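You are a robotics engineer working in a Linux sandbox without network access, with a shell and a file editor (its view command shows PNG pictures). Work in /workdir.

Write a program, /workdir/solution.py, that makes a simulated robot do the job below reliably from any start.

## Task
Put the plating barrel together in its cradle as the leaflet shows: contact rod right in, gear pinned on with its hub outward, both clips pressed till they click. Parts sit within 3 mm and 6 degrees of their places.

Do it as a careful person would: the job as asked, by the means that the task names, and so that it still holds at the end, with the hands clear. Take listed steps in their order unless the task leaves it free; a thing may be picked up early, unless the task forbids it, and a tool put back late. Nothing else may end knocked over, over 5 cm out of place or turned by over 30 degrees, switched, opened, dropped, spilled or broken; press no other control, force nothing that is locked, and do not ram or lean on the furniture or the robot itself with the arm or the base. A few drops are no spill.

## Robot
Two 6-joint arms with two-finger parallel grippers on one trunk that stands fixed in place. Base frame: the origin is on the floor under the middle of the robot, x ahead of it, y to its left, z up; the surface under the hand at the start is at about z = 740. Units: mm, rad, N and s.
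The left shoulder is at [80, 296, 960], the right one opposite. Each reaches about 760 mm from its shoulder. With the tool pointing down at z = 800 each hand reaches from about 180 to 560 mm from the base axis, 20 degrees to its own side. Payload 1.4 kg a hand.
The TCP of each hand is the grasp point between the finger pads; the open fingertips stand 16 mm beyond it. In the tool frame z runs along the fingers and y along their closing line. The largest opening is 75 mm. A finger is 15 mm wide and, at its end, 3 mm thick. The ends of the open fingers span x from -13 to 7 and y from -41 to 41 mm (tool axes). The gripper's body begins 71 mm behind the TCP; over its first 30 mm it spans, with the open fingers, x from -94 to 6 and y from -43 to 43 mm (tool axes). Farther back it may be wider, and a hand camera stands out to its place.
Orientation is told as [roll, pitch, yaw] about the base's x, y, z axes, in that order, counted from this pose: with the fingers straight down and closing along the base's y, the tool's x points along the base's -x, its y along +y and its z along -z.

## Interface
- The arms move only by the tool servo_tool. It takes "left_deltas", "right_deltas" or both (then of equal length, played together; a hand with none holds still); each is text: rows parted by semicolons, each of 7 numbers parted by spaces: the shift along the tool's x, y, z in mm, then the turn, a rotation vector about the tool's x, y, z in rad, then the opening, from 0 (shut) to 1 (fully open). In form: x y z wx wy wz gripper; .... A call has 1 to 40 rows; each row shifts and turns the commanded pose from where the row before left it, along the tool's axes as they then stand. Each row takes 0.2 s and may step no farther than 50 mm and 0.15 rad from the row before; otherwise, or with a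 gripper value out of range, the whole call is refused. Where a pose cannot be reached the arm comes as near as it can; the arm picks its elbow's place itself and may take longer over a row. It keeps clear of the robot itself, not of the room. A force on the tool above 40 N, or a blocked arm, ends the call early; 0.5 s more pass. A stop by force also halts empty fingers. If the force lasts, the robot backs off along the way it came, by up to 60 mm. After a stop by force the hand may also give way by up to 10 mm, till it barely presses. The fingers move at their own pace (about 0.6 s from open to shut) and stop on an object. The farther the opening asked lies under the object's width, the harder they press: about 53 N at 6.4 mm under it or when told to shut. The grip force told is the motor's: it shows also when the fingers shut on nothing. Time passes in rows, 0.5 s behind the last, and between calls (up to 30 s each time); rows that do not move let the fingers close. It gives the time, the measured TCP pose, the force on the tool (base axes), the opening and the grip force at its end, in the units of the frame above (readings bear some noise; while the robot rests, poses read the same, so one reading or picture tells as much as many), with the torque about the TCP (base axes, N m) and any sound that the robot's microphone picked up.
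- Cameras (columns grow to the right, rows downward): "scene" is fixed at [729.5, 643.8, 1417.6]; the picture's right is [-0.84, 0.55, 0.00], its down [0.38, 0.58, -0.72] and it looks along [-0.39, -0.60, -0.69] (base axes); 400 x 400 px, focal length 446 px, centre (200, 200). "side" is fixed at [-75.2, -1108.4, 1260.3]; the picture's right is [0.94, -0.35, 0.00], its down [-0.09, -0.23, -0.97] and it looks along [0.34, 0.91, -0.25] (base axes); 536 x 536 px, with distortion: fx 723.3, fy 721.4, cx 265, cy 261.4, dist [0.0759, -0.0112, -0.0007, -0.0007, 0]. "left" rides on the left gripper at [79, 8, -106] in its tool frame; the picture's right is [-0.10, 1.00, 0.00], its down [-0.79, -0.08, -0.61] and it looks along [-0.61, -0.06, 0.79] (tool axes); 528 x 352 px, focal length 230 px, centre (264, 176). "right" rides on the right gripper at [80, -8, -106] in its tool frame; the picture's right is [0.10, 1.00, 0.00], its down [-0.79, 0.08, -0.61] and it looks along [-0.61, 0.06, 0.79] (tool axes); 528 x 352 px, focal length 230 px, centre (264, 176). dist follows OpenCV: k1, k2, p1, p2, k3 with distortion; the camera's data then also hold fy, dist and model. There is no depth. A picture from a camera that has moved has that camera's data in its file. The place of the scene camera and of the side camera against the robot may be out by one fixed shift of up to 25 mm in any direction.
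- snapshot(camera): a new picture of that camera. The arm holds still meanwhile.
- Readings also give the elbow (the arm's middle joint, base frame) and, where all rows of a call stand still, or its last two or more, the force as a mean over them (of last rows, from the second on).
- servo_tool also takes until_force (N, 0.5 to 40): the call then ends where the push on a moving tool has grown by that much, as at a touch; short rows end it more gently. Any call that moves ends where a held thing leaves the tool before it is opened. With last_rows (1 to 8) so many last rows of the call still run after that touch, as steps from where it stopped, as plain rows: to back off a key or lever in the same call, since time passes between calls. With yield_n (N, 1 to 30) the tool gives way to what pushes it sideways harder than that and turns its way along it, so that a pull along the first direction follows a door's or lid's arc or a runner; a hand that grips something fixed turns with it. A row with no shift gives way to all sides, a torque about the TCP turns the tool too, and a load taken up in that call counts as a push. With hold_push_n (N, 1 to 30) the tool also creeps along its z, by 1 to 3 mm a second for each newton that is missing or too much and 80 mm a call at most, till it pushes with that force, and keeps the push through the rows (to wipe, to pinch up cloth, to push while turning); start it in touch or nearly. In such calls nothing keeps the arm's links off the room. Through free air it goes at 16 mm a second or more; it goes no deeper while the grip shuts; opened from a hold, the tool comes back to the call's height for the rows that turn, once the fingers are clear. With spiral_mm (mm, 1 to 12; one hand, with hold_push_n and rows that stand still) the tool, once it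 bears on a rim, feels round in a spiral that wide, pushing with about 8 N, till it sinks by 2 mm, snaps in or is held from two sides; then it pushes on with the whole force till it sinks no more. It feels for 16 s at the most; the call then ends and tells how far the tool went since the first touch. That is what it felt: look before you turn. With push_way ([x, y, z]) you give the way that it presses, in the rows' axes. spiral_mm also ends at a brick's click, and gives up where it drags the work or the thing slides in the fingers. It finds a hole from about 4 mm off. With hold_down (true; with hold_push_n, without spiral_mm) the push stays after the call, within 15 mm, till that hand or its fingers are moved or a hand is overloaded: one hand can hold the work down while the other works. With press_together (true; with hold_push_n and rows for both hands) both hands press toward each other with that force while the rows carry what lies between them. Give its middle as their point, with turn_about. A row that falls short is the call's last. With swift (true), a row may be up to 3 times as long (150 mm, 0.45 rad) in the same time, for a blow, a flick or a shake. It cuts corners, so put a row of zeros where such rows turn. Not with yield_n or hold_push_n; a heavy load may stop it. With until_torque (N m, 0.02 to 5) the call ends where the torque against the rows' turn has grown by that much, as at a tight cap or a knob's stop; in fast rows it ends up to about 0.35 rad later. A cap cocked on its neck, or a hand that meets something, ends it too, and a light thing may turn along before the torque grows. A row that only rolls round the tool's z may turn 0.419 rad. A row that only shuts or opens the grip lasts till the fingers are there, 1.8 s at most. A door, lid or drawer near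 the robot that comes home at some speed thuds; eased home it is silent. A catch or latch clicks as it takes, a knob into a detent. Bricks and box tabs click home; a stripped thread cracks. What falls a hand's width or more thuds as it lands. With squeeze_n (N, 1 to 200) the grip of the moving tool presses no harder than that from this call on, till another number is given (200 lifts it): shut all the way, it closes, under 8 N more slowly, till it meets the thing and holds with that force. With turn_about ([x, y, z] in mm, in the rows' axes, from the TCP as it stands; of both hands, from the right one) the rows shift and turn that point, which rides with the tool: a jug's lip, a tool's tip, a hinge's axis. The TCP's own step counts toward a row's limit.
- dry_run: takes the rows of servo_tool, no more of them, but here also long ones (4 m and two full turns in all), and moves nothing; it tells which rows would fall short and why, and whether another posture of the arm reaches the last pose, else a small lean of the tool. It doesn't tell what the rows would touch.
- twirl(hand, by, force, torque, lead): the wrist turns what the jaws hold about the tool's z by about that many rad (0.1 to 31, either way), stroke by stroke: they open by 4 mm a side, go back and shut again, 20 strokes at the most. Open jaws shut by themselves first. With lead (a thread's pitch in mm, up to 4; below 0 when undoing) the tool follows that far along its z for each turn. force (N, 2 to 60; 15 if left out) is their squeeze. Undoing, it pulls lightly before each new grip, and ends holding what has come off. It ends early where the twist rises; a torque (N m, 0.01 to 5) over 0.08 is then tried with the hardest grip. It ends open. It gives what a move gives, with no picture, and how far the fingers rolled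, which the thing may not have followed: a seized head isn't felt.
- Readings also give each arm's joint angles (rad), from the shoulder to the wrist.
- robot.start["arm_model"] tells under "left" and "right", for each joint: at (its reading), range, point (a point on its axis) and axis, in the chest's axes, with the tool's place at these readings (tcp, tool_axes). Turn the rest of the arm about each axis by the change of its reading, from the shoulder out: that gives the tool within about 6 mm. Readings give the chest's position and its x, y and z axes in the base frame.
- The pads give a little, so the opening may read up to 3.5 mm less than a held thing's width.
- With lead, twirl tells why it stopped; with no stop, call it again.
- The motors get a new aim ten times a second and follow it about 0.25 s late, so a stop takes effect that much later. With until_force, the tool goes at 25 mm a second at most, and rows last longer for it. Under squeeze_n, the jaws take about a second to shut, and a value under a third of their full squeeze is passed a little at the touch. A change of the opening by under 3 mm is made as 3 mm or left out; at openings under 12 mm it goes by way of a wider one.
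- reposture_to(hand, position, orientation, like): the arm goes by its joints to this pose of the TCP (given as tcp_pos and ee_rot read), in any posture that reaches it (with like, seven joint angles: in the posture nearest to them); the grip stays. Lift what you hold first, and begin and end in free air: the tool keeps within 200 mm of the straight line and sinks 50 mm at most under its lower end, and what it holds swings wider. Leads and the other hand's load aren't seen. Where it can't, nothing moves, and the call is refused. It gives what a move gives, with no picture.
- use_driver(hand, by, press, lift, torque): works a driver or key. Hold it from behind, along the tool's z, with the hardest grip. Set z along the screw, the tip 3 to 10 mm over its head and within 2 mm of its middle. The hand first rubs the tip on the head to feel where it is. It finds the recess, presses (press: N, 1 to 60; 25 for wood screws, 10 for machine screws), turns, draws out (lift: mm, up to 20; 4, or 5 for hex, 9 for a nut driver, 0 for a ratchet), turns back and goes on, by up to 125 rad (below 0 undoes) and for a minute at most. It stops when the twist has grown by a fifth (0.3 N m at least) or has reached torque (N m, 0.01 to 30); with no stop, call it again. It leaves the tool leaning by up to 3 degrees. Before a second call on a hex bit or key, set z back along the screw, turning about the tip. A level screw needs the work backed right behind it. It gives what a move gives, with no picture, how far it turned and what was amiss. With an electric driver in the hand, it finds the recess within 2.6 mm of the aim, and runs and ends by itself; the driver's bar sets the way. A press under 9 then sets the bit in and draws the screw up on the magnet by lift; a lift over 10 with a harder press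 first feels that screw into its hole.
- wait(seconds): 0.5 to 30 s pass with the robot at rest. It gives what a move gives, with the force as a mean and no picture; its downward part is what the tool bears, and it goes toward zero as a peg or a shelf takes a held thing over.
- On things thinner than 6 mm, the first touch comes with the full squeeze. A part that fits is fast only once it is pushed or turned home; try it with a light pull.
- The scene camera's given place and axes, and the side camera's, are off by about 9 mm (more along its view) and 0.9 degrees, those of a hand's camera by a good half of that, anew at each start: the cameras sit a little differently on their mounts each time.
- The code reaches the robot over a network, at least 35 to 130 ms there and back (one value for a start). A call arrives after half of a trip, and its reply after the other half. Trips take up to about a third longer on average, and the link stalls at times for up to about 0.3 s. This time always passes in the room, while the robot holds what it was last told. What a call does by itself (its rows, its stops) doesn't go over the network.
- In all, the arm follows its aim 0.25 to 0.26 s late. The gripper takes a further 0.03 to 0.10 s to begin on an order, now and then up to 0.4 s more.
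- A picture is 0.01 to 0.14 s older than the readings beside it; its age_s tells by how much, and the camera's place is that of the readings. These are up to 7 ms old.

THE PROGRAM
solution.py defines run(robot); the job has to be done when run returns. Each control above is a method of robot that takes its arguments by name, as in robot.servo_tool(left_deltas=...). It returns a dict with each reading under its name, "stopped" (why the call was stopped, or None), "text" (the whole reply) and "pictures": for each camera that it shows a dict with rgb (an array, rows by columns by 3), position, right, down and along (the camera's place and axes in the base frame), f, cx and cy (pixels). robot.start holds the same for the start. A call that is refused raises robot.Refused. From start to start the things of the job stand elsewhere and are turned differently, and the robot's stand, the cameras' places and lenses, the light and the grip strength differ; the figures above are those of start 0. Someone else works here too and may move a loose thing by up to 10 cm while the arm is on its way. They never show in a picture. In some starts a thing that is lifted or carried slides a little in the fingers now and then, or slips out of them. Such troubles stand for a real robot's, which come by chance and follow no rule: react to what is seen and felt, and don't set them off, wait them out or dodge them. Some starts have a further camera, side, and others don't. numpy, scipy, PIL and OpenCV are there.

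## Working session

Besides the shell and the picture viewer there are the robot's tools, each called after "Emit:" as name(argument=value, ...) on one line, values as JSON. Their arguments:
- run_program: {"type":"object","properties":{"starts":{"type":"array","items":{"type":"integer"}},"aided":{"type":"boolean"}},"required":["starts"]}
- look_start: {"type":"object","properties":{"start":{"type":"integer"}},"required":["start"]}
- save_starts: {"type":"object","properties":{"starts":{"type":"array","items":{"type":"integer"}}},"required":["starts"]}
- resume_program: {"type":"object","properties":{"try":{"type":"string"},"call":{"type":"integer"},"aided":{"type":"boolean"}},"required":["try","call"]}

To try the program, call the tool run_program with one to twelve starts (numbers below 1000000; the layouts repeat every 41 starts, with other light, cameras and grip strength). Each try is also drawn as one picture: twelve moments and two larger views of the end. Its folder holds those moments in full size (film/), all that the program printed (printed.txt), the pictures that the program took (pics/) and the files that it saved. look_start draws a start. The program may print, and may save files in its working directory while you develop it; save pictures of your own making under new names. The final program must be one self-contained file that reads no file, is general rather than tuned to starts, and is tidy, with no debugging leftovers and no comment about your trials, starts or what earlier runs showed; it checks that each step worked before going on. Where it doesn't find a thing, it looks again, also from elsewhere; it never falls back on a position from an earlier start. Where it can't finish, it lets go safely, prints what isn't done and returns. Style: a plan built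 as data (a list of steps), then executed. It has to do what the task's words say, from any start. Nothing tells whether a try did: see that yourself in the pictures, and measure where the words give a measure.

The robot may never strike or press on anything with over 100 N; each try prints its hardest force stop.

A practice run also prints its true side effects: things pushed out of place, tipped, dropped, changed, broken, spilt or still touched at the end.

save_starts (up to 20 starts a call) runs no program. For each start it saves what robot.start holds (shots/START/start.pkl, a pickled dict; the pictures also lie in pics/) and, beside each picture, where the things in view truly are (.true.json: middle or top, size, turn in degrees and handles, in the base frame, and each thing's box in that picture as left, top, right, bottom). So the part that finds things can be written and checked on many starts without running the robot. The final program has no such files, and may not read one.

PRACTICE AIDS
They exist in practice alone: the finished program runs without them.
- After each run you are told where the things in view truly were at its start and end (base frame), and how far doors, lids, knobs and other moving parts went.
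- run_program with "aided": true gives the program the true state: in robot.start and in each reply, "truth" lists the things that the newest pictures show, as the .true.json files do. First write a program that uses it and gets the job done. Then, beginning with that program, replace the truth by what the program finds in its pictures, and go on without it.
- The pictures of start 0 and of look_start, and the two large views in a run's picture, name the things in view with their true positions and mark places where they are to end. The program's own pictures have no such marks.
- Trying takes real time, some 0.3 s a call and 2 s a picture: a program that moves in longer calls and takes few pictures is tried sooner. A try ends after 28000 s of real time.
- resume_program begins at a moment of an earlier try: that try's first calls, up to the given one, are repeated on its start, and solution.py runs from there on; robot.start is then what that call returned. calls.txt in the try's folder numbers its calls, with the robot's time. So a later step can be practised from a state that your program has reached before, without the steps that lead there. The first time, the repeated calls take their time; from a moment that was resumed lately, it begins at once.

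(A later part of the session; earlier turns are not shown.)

```bash
cd /workdir && ls src dev && wc -l src/*.py && cat src/j_assemble.py
```

```text
dev:
__pycache__
cal.py
cal4.pkl
cal_drum.py
cal_drum0.py
cal_grip.py
cal_grip2.py
cal_grip3.py
cu.py
drum1.pkl
dump.py
dx_left.pkl
dx_right.pkl
env.py
fake.py
fake2.py
find.py
g0.pkl
g1.pkl
kin.py
lab.py
layouts.py
mk.sh
mont.py
mt3.pkl
ov.py
own.pkl
pshape.py
rec.py
roc.py
rp.py
shapes.py
src_013
src_014
src_015
src_016
sub.py
t1.py
t10.py
t11.py
t12.py
t13.py
t14.py
t15.py
t16.py
t17.py
t18.py
t19.py
t2.py
t20.py
t21.py
t22.py
t23.py
t24.py
t25.py
t26.py
t27.py
t28.py
t29.py
t3.py
t30.py
t31.py
t32.py
t33.py
t34.py
t35.py
t36.py
t37.py
t38.py
t39.py
t4.py
t40.py
t41.py
t42.py
t43.py
t5.py
t6.py
t7.py
t8.py
t9.py
tb.py
told.py
tr.py
vis.py
x1.py
x2.py
x3.py
x4.py
x5.py

src:
a_geometry.py
b_vision.py
c_arms.py
d_shapes.py
d_things.py
e_motion.py
f_sight.py
g_look.py
h_plan.py
i_handle.py
j_assemble.py
   181 src/a_geometry.py
   250 src/b_vision.py
   113 src/c_arms.py
   142 src/d_shapes.py
   157 src/d_things.py
   172 src/e_motion.py
   143 src/f_sight.py
   292 src/g_look.py
   113 src/h_plan.py
   139 src/i_handle.py
   338 src/j_assemble.py
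  2040 total


# ---------------------------------------------------------------- putting parts in

@dataclass(eq=False)
class Course:
    """The straight way on which a hand brings what it holds, or its fingertips, to a step's seat."""

    arm: Arm
    step: Step
    seat: np.ndarray          # where the held frame ends, in the drum's frame
    tip: np.ndarray           # the point that leads, in the held frame
    drum: np.ndarray          # the drum's pose as this hand last saw it
    known: np.ndarray = None  # and what is known of that
    watched: bool = False     # whether the other hand has seen it
    aside: np.ndarray = 0.0   # how far beside the way it feels
    told: float = 0.0         # the depth last commanded

    def tool(self, depth):
        return self.drum @ shift(self.aside - np.multiply.outer(depth, self.step.way)) @ self.seat @ inv(self.arm.held)

    @property
    def point(self):
        return put(self.arm.held, self.tip)

    @property
    def way(self):
        return self.drum[:3, :3] @ self.step.way

    @property
    def reached(self):
        return (put(self.tool(0), self.point) - put(self.arm.tool(), self.point)) @ self.way

    @property
    def push(self):
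        return -self.arm.force @ self.way

    @property
    def strain(self):
        """The push, and how far the hand trails its command, in one figure."""
        return self.push + 0.5 * (self.reached - self.told + self.arm.trim[:3] @ self.way)


class Assembler(Handler):
    TRIES = 8
    GRAIN = sure(0.3, 0.3, 0.3, 0.003, 0.003, 0.003)    # no picture tells a pose more finely
    FEELERS = ((1, 0), (-1, 0), (0, 1), (0, -1), (2, 0), (-2, 0), (0, 2), (0, -2), (1, 1), (-1, -1), (-1, 1), (1, -1))

    def __init__(self, robot):
        super().__init__(robot)
        self.done = {}

    def see_drum(self, sight, step):
        """The drum's frame as this picture shows it, and what is known of that."""
        held = [(arm.thing.kind.shape, arm.tool() @ arm.held) for arm in self.arms.values() if arm.thing]
        held += [(gripper_shape(arm.side, arm.width), arm.tool()) for arm in self.arms.values() if arm is not sight.arm]
        covers = sight.covers(self.in_the_way(["drum"]) + held, 0.8)
        drum, known = self.drum, sure(2, 2, 2, 0.01, 0.01, 0.01)
        for reach, prior in ((4, known), (12, known / 6)):
            fit = sight.fit(DRUM, self.drum, covers, prior, reach)
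            if fit.quality > 0.25 + reach / 200 and fit.amount > 7 * reach:
                drum, known = sight.camera @ fit.pose, prior + chained(fit.information, self.GRAIN)
                break
        return self.by_ribs(sight, step, drum, held) if step.clicks else drum, known

    def by_ribs(self, sight, step, drum, held):
        """Shift the drum's frame till a clip's seat lies between the door's ribs, seen by where their red ends."""
        x, y, side = combos(np.arange(-20, 21, 2), RIBS, (-1, 1))
        facing = side * (put(inv(drum), sight.camera[:3, 3])[1] - y) > 0
        edges, outward = put(drum, np.c_[x, y + 1.4 * side, 58.2 - 2 * facing]), np.outer(side, drum[:3, 1])
        clips = [(CLIP.shape, drum @ inv(self.drum) @ thing.pose) for done, thing in self.done.items() if done.clicks]
        weights = sight.shows(edges + outward, sight.covers(held + clips, 1.2)) * np.where(y * step.seat[1, 3] > 0, 1, 0.15)
        shifts = np.arange(-5, 5.1, 0.2)

        def redness(out):
            points = put(inv(sight.camera), edges + out * outward + shifts[:, None, None] * drum[:3, 1])
            return sight.picture.at(sight.picture.chroma[..., 0], sight.picture.project(points)).clip(max=0.7) @ weights

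        fall = (redness(-0.9) - redness(0.9)) / max(weights.sum(), 12)
        peak = np.maximum(0, fall - 0.6 * fall.max())
        return drum @ shift(0, shifts @ peak / peak.sum(), 0) if fall.max() > 0.08 else drum

    def watch(self, course):
        """Let the other hand see, from two sides, how the held part stands to the drum; corrects both by that."""
        arm, step, kind = course.arm, course.step, course.arm.thing.kind
        part = first = inv(course.drum) @ arm.tool() @ arm.held
        hold, frame_known = self.hold(arm, 2.5, 0.035), turned(course.known, part)
        known = chained(hold, frame_known)
        target, closing = put(arm.tool() @ arm.held, kind.tip), arm.tool()[:3, 1]
        liking = lambda directions: np.abs(directions @ closing) + 0.4 * np.minimum(directions[:, 2], 0.5)
        for _ in range(2):
            sight = self.look_at(target, (170, 270), liking)
            if sight is None:
                break
            drum, unsure = self.see_drum(sight, step)
            view, unsure = inv(sight.camera) @ drum @ part, turned(unsure, part)
            others = [(shape, drum @ inv(self.drum) @ pose) for shape, pose in self.in_the_way()]
            covers = sight.covers(others + [(gripper_shape(arm.side, arm.width), drum @ part @ inv(arm.held))], 1.5)
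            mark, fit, prior = self.fit_held(sight, arm, view, covers, known, unsure)
            if mark > 0.25:
                if prior is not known:
                    hold = self.hold(arm, 5, 0.15)
                part = part @ twist(np.linalg.solve(prior, chained(prior, unsure) @ untwist(inv(view) @ fit.pose)))
                known = prior + chained(fit.information, unsure, self.GRAIN)
                avoided = np.c_[step.way, unit(sight.camera[:3, 3] - target)]
                liking = lambda directions: -((directions @ avoided) ** 2) @ (0.5, 1)
        arm.held = arm.held @ twist(np.linalg.solve(hold, chained(hold, frame_known) @ untwist(inv(first) @ part)))
        course.drum = arm.tool() @ arm.held @ inv(part)
        self.park(self.other(arm))

    def measure(self, course):
        """Bring the hold and the drum's pose up to date with the hand's own camera; false if that leaves doubt."""
        sight, thing = self.snap(course.arm), course.arm.thing
        steady = thing and thing.kind.plain and self.see_held(sight)
        course.drum, course.known = self.see_drum(sight, course.step)
        mouth = shift(put(course.seat, course.tip) - course.step.entry * course.step.way)
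        spread = np.linalg.inv(turned(course.known, mouth))[:3, :3]
        return steady and np.trace(spread) - course.step.way @ spread @ course.step.way < 1.3 ** 2

    def move(self, course, depth, tries=0, *free):
        course.told = depth
        if tries:
            self.aim(course.arm, course.tool(depth), course.point, tries, *free)
        else:
            self.glide(course.arm, course.tool(depth), rest=0)

    def line_up(self, course, short, doubtful):
        """Measure close before the mouth, and come into line with it."""
        arm, step = course.arm, course.step
        self.move(course, step.entry + 13, 1)
        course.watched = not self.measure(course) or doubtful
        if course.watched:
            self.watch(course)
        postures, reach = arm.reach(course.tool(np.linspace(short, step.entry, 3)))
        if reach.min() < 0.02 or self.room(arm, postures, arm.width, but=[arm.thing], alone=True).min() < -4:
            raise Trouble(f"the {step.kind.name} has slid in the fingers")
        if not course.watched:
            self.move(course, step.entry + 7, 2, course.way, 2)
            course.drum, course.known = self.see_drum(self.snap(arm), step)
        self.move(course, step.entry + 5.5, 4, course.way, 2)

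    def advance(self, course, end):
        """Go on in strides to a depth; false if something holds the hand up before it, or pushes it aside."""
        arm, step = course.arm, course.step
        while course.reached > end:
            guided = course.reached < step.entry - step.throat
            self.move(course, course.told - (np.clip(course.reached - end, 2.5, 8) if guided else 2.5))
            inside = course.reached < step.entry - 3
            if course.strain > (10.5 if guided else 7):
                break
            miss = self.miss(arm, course.tool(course.told), course.point, course.way)
            if inside and np.linalg.norm(miss) > 3.8 + guided:
                break
            self.correct(arm, course.tool(course.told), course.point, miss, 1.8 * inside)
        return course.reached <= end

    def push_home(self, course):
        """Push with the step's force; false if a click was due and did not come."""
        step = course.step
        if step.clicks:
            if not course.watched:
                self.measure(course)
            self.move(course, 4, 4, course.way, 2)
            self.advance(course, 2)
        while course.push < step.force and course.reached - course.told < 5 + 0.65 * step.force:
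            if step.clicks and self.clicked or course.told < -12 - step.force:
                break
            self.move(course, course.told - 3.5)
        return self.clicked or not step.clicks

    def rub(self, course):
        """Rub a plate that is held up to and fro along its slot; true if it then sinks."""
        before, swing = course.reached, np.outer(np.sin(np.arange(1, 13) * np.pi / 6), course.drum[:3, 0])
        for reach in (3, 4.5, -6):
            self.follow(course.arm, course.arm.reach(shift(reach * swing) @ course.tool(course.told))[0], rest=0)
            if course.reached < before - 2:
                return True
        return False

    def feel_in(self, course, short, tries):
        """Advance to the seat and push the part home, or stop short of it; wherever it is held up, try to the side."""
        step, stuck, self.clicked = course.step, np.inf, False
        while not (self.advance(course, short + min(4, step.entry / 3)) and (short or self.push_home(course))):
            if step.slotted and self.rub(course):
                continue
            if max(course.reached, 0) < stuck - 3.5:
                stuck = max(course.reached, 0)
                x, y = step.plays[int(stuck < step.entry - 4.5)]
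                feelers = dict.fromkeys((i * x, j * y) for i, j in self.FEELERS)
                untried = [course.aside + a * EX + b * np.cross(EX, step.way) for a, b in feelers if a or b][:tries]
            if not untried:
                return False
            course.aside = untried.pop(0)
            self.move(course, stuck + 5.5, 1, course.way)
        return True

    def in_line(self, course):
        """Whether the hand's camera shows the part on the line of its slot, and not beside it."""
        part = inv(self.see_drum(self.snap(course.arm), course.step)[0]) @ course.arm.tool() @ course.arm.held
        return abs(put(part, course.step.kind.heel[0])[1] - course.seat[1, 3]) < 3.2

    def put_in(self, arm, step, seat, short):
        """Bring the held part to its seat, or as near as its grip allows, and let go."""
        course, hover = Course(arm, step, seat, step.kind.tip, self.drum), step.entry + self.HOVER
        self.travel(arm, arm.reach(course.tool(hover))[0])
        for attempt in range(3):
            course.aside, arm.way_out = np.zeros(3), course.tool(hover)
            self.line_up(course, short, attempt > 0)
            if self.feel_in(course, short, 6 + 3 * attempt) and (not step.slotted or self.in_line(course)):
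                arm.way_out = course.tool(max(short + 32, min(step.entry, 45)))
                self.let_go(arm, "placed", 1.0)
                return
            arm.trim = np.zeros(6)
            self.move(course, step.entry + 9)
        raise Trouble(f"the {step.kind.name} would not go in")

    def inspect(self, step, thing):
        """Look at a part that was put in; gives its pose in the drum's frame, or None if it is not seen there."""
        kind = step.kind
        highest = put(self.drum @ step.seat, np.vstack(kind.shape.hulls))[:, 2].max()
        top = np.r_[put(self.drum @ step.seat, kind.heel[0])[:2], highest + 2]
        sight = self.look_at(top, (150, 200), lambda directions: np.abs(directions) @ step.view, [thing])
        if sight is None:
            return None
        drum = self.see_drum(sight, step)[0]
        others = [(DRUM, drum)] + [(other.kind.shape, drum @ inv(self.drum) @ other.pose)
                                   for other in self.done.values() if other is not thing]
        covers, back = sight.covers(others, -0.3), inv(sight.camera) @ drum
        prior = turned(sure(*(0.9 + 3 * np.abs(step.way)), 0.03, 0.03, 0.03), frame(step.seat[:3, :3], np.zeros(3)))
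        guesses = [shift(-depth * step.way) @ step.seat for depth in np.arange(0, min(step.entry + 5, 64), 3.0)]
        views = back @ np.array(guesses + [step.seat @ move for move in step.ajar])
        fits = [Fit(kind.shape, sight.picture, covers, view, view, prior, (2, 1.2, 0.7, 0.5)) for view in views]
        marks = [sight.rate(kind, fit, covers) * (1.1 if fit is fits[0] else 1) for fit in fits]
        return inv(back) @ fits[np.argmax(marks)].pose if max(marks) > 0.2 else None

    def press(self, step, thing, depth):
        """Push a part home with the fingertips."""
        heel, opening = step.kind.heel
        rolls, leans = combos(np.arange(24) * 15 * DEG, np.arange(-42, 73, 6) * DEG)
        facing = frame(np.c_[EX, np.cross(step.way, EX), step.way], put(step.seat, heel))
        seats = facing @ spin(2, rolls) @ spin(1, -leans)
        holds = shift(np.where(leans > 0, 7.0, -6.5) * np.minimum(1, np.abs(leans) / 0.1), 0, 16.2)
        ways = self.drum @ shift(-np.outer([0, depth + 4, depth + self.HOVER], step.way)) @ (seats @ inv(holds))[:, None]
        close = ["drum"] + list(self.done.values())
        merits = [self.fitness(arm, ways, np.full(len(ways), opening), [thing], close) - np.abs(leans - 0.2)
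                  for arm in self.arms.values()]
        hand, k = np.unravel_index(np.argmax(merits), (2, len(ways)))
        if merits[hand][k] == -np.inf:
            raise Trouble(f"no hand can press the {step.kind.name}")
        arm = self.arms[HANDS[hand]]
        course = Course(arm, step, seats[k], np.zeros(3), self.drum)
        self.take(arm)
        arm.opening, arm.held = opening, holds[k]
        arm.way_out = course.tool(depth + self.HOVER)
        self.travel(arm, arm.reach(arm.way_out)[0])
        self.measure(course)
        self.move(course, depth + 6, 3)
        self.advance(course, 3)
        self.push_home(course)
        self.back_out(arm)

    def settle(self, step, thing):
        """See that a part that was put in is home. If it isn't, press it, or else leave it to be taken anew."""
        pressed = 0
        for _ in range(6):
            pose = self.inspect(step, thing)
            if pose is None:
                continue
            thing.pose = self.drum @ pose
            points = np.vstack(step.kind.shape.hulls)
            off = put(step.seat, points) - put(pose, points)
            depths = off @ step.way - 0.9 * bool(pressed)
            ajar = np.linalg.norm(np.cross(off.mean(0), step.way)) > 3
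            tilt = np.linalg.norm(np.cross(untwist(pose @ inv(step.seat))[3:], step.way))
            if depths.mean() < 1.9 and depths.max() < 3.3 and tilt < 0.09 and not ajar:
                return
            if pressed == 3 or ajar and step.ajar:
                break
            if depths.mean() > 1:
                self.press(step, thing, depths.max())
                pressed += 1
        if pose is None:
            thing.state, thing.trust, thing.pose = "loose", 0.0, None
        elif step.way[2]:
            thing.state, thing.trust, thing.lift = "loose", 0.4, max(LIFT, step.entry + 15)
        raise Trouble(f"the {step.kind.name} is not in its place")

    def carry_out(self, step):
        thing = None
        for _ in range(self.TRIES):
            try:
                for arm in self.arms.values():
                    if arm.thing:
                        self.put_away(arm)
                while thing is None or thing.state != "placed":
                    thing = self.locate(step.kind)
                    choice, direct = self.choose(thing, step)
                    self.take_up(thing, choice)
                    if direct:
                        self.put_in(choice.arm, step, choice.goal, step.kind.shorts[choice.grip])
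                    else:
                        thing.detours += 1
                        self.set_down(choice.arm, choice.goal)
                        thing.shunned = 0.0
                if not step.clicks:
                    self.settle(step, thing)
                self.done[step] = thing
                return
            except TROUBLES as trouble:
                print(f"{step.name}: {trouble}")
                self.recover()
        raise Trouble(f"gave up on the {step.kind.name}")

    def finish(self):
        """Set down what is still held and take the hands away."""
        for arm in self.arms.values():
            for _ in range(2):
                try:
                    if arm.thing:
                        self.put_away(arm)
                    self.park(arm)
                    break
                except TROUBLES as trouble:
                    print(trouble)
                    self.recover()


def run(robot):
    assembler = Assembler(robot)
    try:
        assembler.survey()
        for step in PLAN:
            assembler.carry_out(step)
    except TROUBLES as trouble:
        print(trouble)
    assembler.finish()
    undone = [step.name for step in PLAN if step not in assembler.done]
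    print("Not done: " + "; ".join(undone) if undone else "The barrel is put together.")
```

```bash
cd /workdir && cat src/h_plan.py src/i_handle.py
```

```text
# ---------------------------------------------------------------- choosing hands and grips

@dataclass(eq=False)
class Choice:
    merit: float
    arm: Arm
    grip: int             # the number of one of the part's grips
    goal: np.ndarray      # the part's pose: in the drum's frame for a seat, in the room's for the table


class Planner(Looker):
    HOVER = 26.0    # the distance from the mouth to which parts are carried
    OVERRUN = 4.0   # the room that fingers need beyond the seat, lest they bear the push for a click themselves
    SPARE = 11.0    # by so much the fingers are opened wider than a part

    def fitness(self, arm, ways, widths, but, close=()):
        """How well the arm can go through each row of tool poses; minus infinity where it cannot."""
        if len(ways) > 1500:
            halves = zip(np.array_split(ways, 2), np.array_split(widths, 2))
            return np.concatenate([self.fitness(arm, *half, but, close) for half in halves])
        postures, reach = arm.reach(ways)
        reach, merits = reach.min(1), np.full(len(ways), -np.inf)
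        good = (reach > 0.07) & (np.abs(np.diff(postures, axis=1)).max((1, 2)) < 0.7) & (postures[..., 2].min(1) > -1.2)
        for width in np.unique(widths[good]):
            some = np.flatnonzero(good & (widths == width))
            some = some[self.room(arm, postures[some], width, but=but, alone=True).min(1) > 0.3]
            wide = self.room(arm, postures[some], width, but=(*but, *close), alone=True).min(1)
            merits[some] = 0.6 + 0.45 * np.log(np.minimum(1, reach[some] / 0.3)) + 0.1 * np.minimum(wide, 10)
        return merits

    def on_the_table(self, arm, thing, tools, widths):
        """The fitness of tool poses for taking the thing up, or for setting it down."""
        ways = shift(0, 0, np.array([0, 15, thing.lift])) @ tools[:, None]
        return self.fitness(arm, ways, widths + self.SPARE, [thing], ["table", thing.kind.name + " holder"])

    def at_the_seat(self, arm, thing, step):
        """For each grip the best fitness for putting the part in, and the seat's turn that gives it."""
        kind = thing.kind
        seats = step.seat @ kind.turns
        usable = np.flatnonzero(np.isfinite(kind.shorts))
        depths = np.linspace(kind.shorts[usable] - self.OVERRUN * step.clicks, step.entry + self.HOVER, 3).T
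        ways = self.drum @ shift(-depths[..., None] * step.way) @ (seats[:, None] @ kind.grips[usable])[:, :, None]
        ways = ways.reshape(-1, 3, 4, 4)
        close = ["drum"] + [other for other in self.things if other.state == "placed"]
        merits = np.full((len(seats), len(kind.grips)), -np.inf)
        merits[:, usable] = self.fitness(arm, ways, np.tile(kind.widths[usable] + 7, len(seats)), [thing], close).reshape(len(seats), -1)
        return merits.max(0), seats[merits.argmax(0)]

    def choose(self, thing, step):
        """The best hand and grip to put the thing in; else to set it down where one will do. True for the former."""
        kind = thing.kind
        options = [(arm, self.on_the_table(arm, thing, thing.pose @ kind.grips, kind.widths) - kind.costs - thing.shunned,
                    *self.at_the_seat(arm, thing, step)) for arm in self.arms.values()]
        choices = []
        for arm, taking, placing, seats in options:
            merits = taking + placing + self.random.normal(0, 0.02, len(taking))
            k = merits.argmax()
            choices.append(Choice(merits[k], arm, k, seats[k]))
        direct = max(choices, key=lambda choice: choice.merit)
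        if direct.merit > 0.3:
            return direct, True
        detour = self.detour(thing, options)
        if detour.merit > direct.merit + 0.8 and (thing.detours < 2 or direct.merit == -np.inf):
            return detour, False
        if direct.merit == -np.inf:
            raise Trouble(f"no hand can take the {kind.name}")
        return direct, True

    def free_places(self, thing, rest, count):
        """Poses on the table, in front of the drum or beside it, well away from other things."""
        draw = self.random.uniform
        poses = (self.drum @ shift(draw(-140, 100, 3000), draw(-300, 280, 3000), -68) @ spin(2, draw(-np.pi, np.pi, 3000))
                 @ shift(-put(rest, thing.kind.middle) * [1, 1, 0]) @ rest)
        balls = put(poses, thing.kind.balls[:, :3])
        inside = put(inv(self.drum), balls.reshape(-1, 3)).reshape(balls.shape)
        free = clearance(balls, 2.0, self.obstacles([thing])) > 18
        return poses[free & (inside[..., 0].min(1) > -155) & (inside[..., 1].max(1) < 295)][:count]

    def detour(self, thing, options):
        """A way to set the thing down elsewhere, so that it can be taken anew and put in."""
        kind, best = thing.kind, Choice(-np.inf, None, 0, None)

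        def few(merits, rest, count):
            balls = hand_balls(30)
            lowest = (put(rest @ kind.grips, balls[:, :3])[..., 2] - balls[:, 3]).min(1)
            merits = np.where(lowest > 0.3, merits, -np.inf) + self.random.normal(0, 0.25, len(merits))
            return [k for k in np.argsort(-merits)[:count] if merits[k] > -np.inf]

        def best_for(arm, poses, grips, merits):
            pose, grip = combos(np.arange(len(poses)), np.array(grips, int))
            table = self.on_the_table(arm, thing, poses[pose] @ kind.grips[grip], kind.widths[grip]) + merits[grip]
            table = table.reshape(len(poses), -1)
            return table.max(1), np.array(grips)[table.argmax(1)]

        for rest in kind.rests[bool(kind.holder):]:
            poses = self.free_places(thing, rest, 200)
            again = np.full(len(poses), -np.inf)
            for arm, _, placing, _ in options:
                grips = few(placing - kind.costs, rest, 24)
                if grips and len(poses):
                    again = np.maximum(again, best_for(arm, poses, grips, placing - kind.costs)[0])
            poses, again = poses[again > -np.inf], again[again > -np.inf]
            for arm, taking, _, _ in options:
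                grips = few(taking, rest, 24)
                if grips and len(poses):
                    merits, grips = best_for(arm, poses, grips, taking)
                    merits = np.minimum(merits, again) + 0.2 * again
                    k = merits.argmax()
                    if merits[k] > best.merit:
                        best = Choice(merits[k], arm, grips[k], poses[k])
        return best


# ---------------------------------------------------------------- taking parts up and setting them down

class Handler(Planner):
    PADS = np.array([0.0, 0.0, 10.0])

    def back_out(self, arm):
        """Leave a tight place by the straight way that was noted on going in."""
        way_out, arm.way_out = arm.way_out, None
        if way_out is not None:
            way = between(arm.frames(arm.aimed)[-1], way_out, 12)
            for tool in way[arm.reach(way)[1] > 0.02][-1:]:
                self.glide(arm, tool)

    def relax(self, arm):
        """Stop pressing on anything."""
        arm.trim = np.zeros(6)
        self.follow(arm, np.array([arm.posture]), rest=1)

    def lower(self, arm, tool, heights):
        """Come down to a pose by way of these heights; gives how far above it the hand was held up."""
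        self.aim(arm, shift(0, 0, heights[0]) @ tool, self.PADS, 2)
        for height in heights[1:]:
            goal = shift(0, 0, height) @ tool
            self.glide(arm, goal, rest=0)
            lag = -self.miss(arm, goal, self.PADS)[2]
            if lag + 0.5 * arm.force[2] > 5.3:
                break
            self.correct(arm, goal, self.PADS, self.miss(arm, goal, self.PADS, EZ))
        return height + lag

    def take_up(self, thing, choice):
        arm, kind = choice.arm, thing.kind
        grip, width = kind.grips[choice.grip], kind.widths[choice.grip]
        above = arm.reach(shift(0, 0, LIFT) @ thing.pose @ grip)[0]
        self.take(arm)
        arm.opening = next((wide for wide in (75, 60, 45) if wide > width + self.SPARE
                            and self.room(arm, above[None], wide, but=[thing])[0] > 6), width + self.SPARE)
        self.travel(arm, above)
        sight = self.snap(arm)
        covers = sight.covers(self.in_the_way([thing]))
        mark, pose = sight.judge(kind, thing.pose, covers, 6)
        pose = sight.tell_apart(kind, pose, covers)
        far, turn = gap(pose, thing.pose)
        if mark < 0.2 or far > 8 or turn > 0.3:
            thing.trust *= 0.5
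            self.scan(sight, [kind])
            raise Trouble(f"the {kind.name} is not where it was")
        thing.pose = pose
        tool = shift(0, 0, -0.8) @ pose @ grip
        arm.opening, arm.way_out = width + self.SPARE, shift(0, 0, thing.lift) @ tool
        far, turn = gap(kind.grips[:, None], kind.turns @ grip)
        thing.shunned = thing.shunned + (0.4 / (1 + (far / 4) ** 2 + (turn / 0.3) ** 2)).max(1)
        if self.lower(arm, tool, (20, 13, 7, 3, 0)) > 4.5:
            raise Trouble(f"the fingers met something above the {kind.name}")
        x, _, z = inv(grip)[:3, :3] @ inv(pose)[:3, :3] @ self.miss(arm, pose @ grip, self.PADS)
        self.grip(arm, 0)
        thing.moved = True
        if not (max(width - 4.5, 1.5) < arm.width < width + 2.5 or np.isinf(kind.shorts[choice.grip]) and 8 < arm.width < 53):
            self.grip(arm, max(width + self.SPARE, arm.width + 6))
            raise Trouble(f"the fingers missed the {kind.name}")
        thing.state, arm.thing, arm.held, arm.gripped = "held", thing, shift(x, 0, z) @ inv(grip), arm.width
        self.back_out(arm)
        thing.lift = LIFT

    def hold(self, arm, along, turn):
        """What is known of a part that may have slid and turned so far along the pads, in its own frame."""
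        return turned(sure(along, 0.5, along, 0.012, turn, 0.012), shift(-self.PADS) @ arm.held)

    def fit_held(self, sight, arm, view, covers, prior, unsure=EXACT):
        """Fit a held part where it is thought to be, and where it may have slid. Gives mark, fit and the prior used.

        unsure is what is known of the hand's own pose in this picture.
        """
        kind, tool = arm.thing.kind, view @ inv(arm.held)
        x, z, turn = combos(np.arange(-9, 9.1, 1.5), np.arange(-6, 12.1, 1.5), np.arange(-0.4, 0.41, 0.025))
        slides = tool @ shift(x, 0, z) @ about(self.PADS, spin(1, turn)) @ inv(tool)
        tries = [(view, prior)] + [(guess, chained(prior, self.hold(arm, 4, 0.15)))
                                   for guess in sight.picture.search(kind.shape, view, slides, covers)]
        fits = [Fit(kind.shape, sight.picture, covers, guess, view, chained(known, unsure), BLURS) for guess, known in tries]
        marks = np.array([sight.rate(kind, fit, covers) for fit in fits])
        best = np.argmax(np.r_[1.3 * marks[0] + 0.03, marks[1:]])
        return marks[best], fits[best], tries[best][1]

    def see_held(self, sight):
        """Bring the part's pose in the hand up to date; false if it is not seen, or not where it was."""
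        arm, before = sight.arm, sight.arm.held
        mark, fit, _ = self.fit_held(sight, arm, inv(arm.mount) @ arm.held, sight.covers(self.in_the_way(), 0.0),
                                     self.hold(arm, 1.1, 0.015))
        if mark > 0.2:
            arm.held = arm.mount @ fit.pose
        return mark > 0.2 and np.linalg.norm(put(arm.held, arm.thing.kind.tip) - put(before, arm.thing.kind.tip)) < 2.8

    def let_go(self, arm, state, trust):
        """Open the fingers as far as there is room, and back out; the part stays where it is."""
        thing = arm.thing
        self.relax(arm)
        opening = next((arm.width + spare for spare in (20, 15, 11)
                        if self.room(arm, arm.posture[None], arm.width + spare + 3, but=[thing, "table"])[0] > 0), arm.width + 7)
        thing.pose, thing.state, thing.trust, arm.thing = arm.tool() @ arm.held, state, trust, None
        self.grip(arm, opening)
        self.back_out(arm)

    def set_down(self, arm, pose):
        self.travel(arm, arm.reach(shift(0, 0, LIFT) @ pose @ inv(arm.held))[0])
        if arm.thing.kind.plain:
            self.see_held(self.snap(arm))
        tool = shift(0, 0, -1) @ pose @ inv(arm.held)
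        arm.way_out = shift(0, 0, LIFT) @ tool
        for aside in (0, 2.2, -2.2):
            if self.lower(arm, tool @ shift(0, aside, 0), (37, 31, 25, 19, 13, 7, 3, 0)) < 12:
                break
        self.let_go(arm, "loose", 0.4)

    def put_away(self, arm):
        """Set the held part down where it came from, or else on a free place that suits the hold."""
        thing, kind = arm.thing, arm.thing.kind
        poses = np.concatenate([self.free_places(thing, rest, 400) for rest in kind.rests[bool(kind.holder):]])
        origin = self.fixtures.get(kind.name + " holder", (None, thing.pose))[1]
        poses = np.concatenate([[origin], poses @ kind.turns[self.random.integers(len(kind.turns), size=len(poses))]])
        merits = self.on_the_table(arm, thing, poses @ inv(arm.held), np.full(len(poses), arm.gripped))
        thing.detours += 1
        merits[0] += 1.5 - 0.6 * thing.detours if origin[2, 3] < TABLE + 50 else -1
        self.set_down(arm, poses[merits.argmax()])

    def recover(self):
        """After trouble: note what was lost, and bring the hands into free air."""
        reply = self.robot.wait(seconds=0.8)
        for arm in self.arms.values():
            arm.read(reply)
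            if arm.thing and arm.width < min(5, arm.gripped / 2):
                thing, arm.thing = arm.thing, None
                fallen = put(arm.tool() @ arm.held, thing.kind.middle)
                thing.pose, thing.state, thing.trust = shift(fallen[0], fallen[1], TABLE) @ thing.kind.rests[-1], "loose", 0.0
            try:
                self.back_out(arm)
            except Trouble as trouble:
                print(trouble)
```

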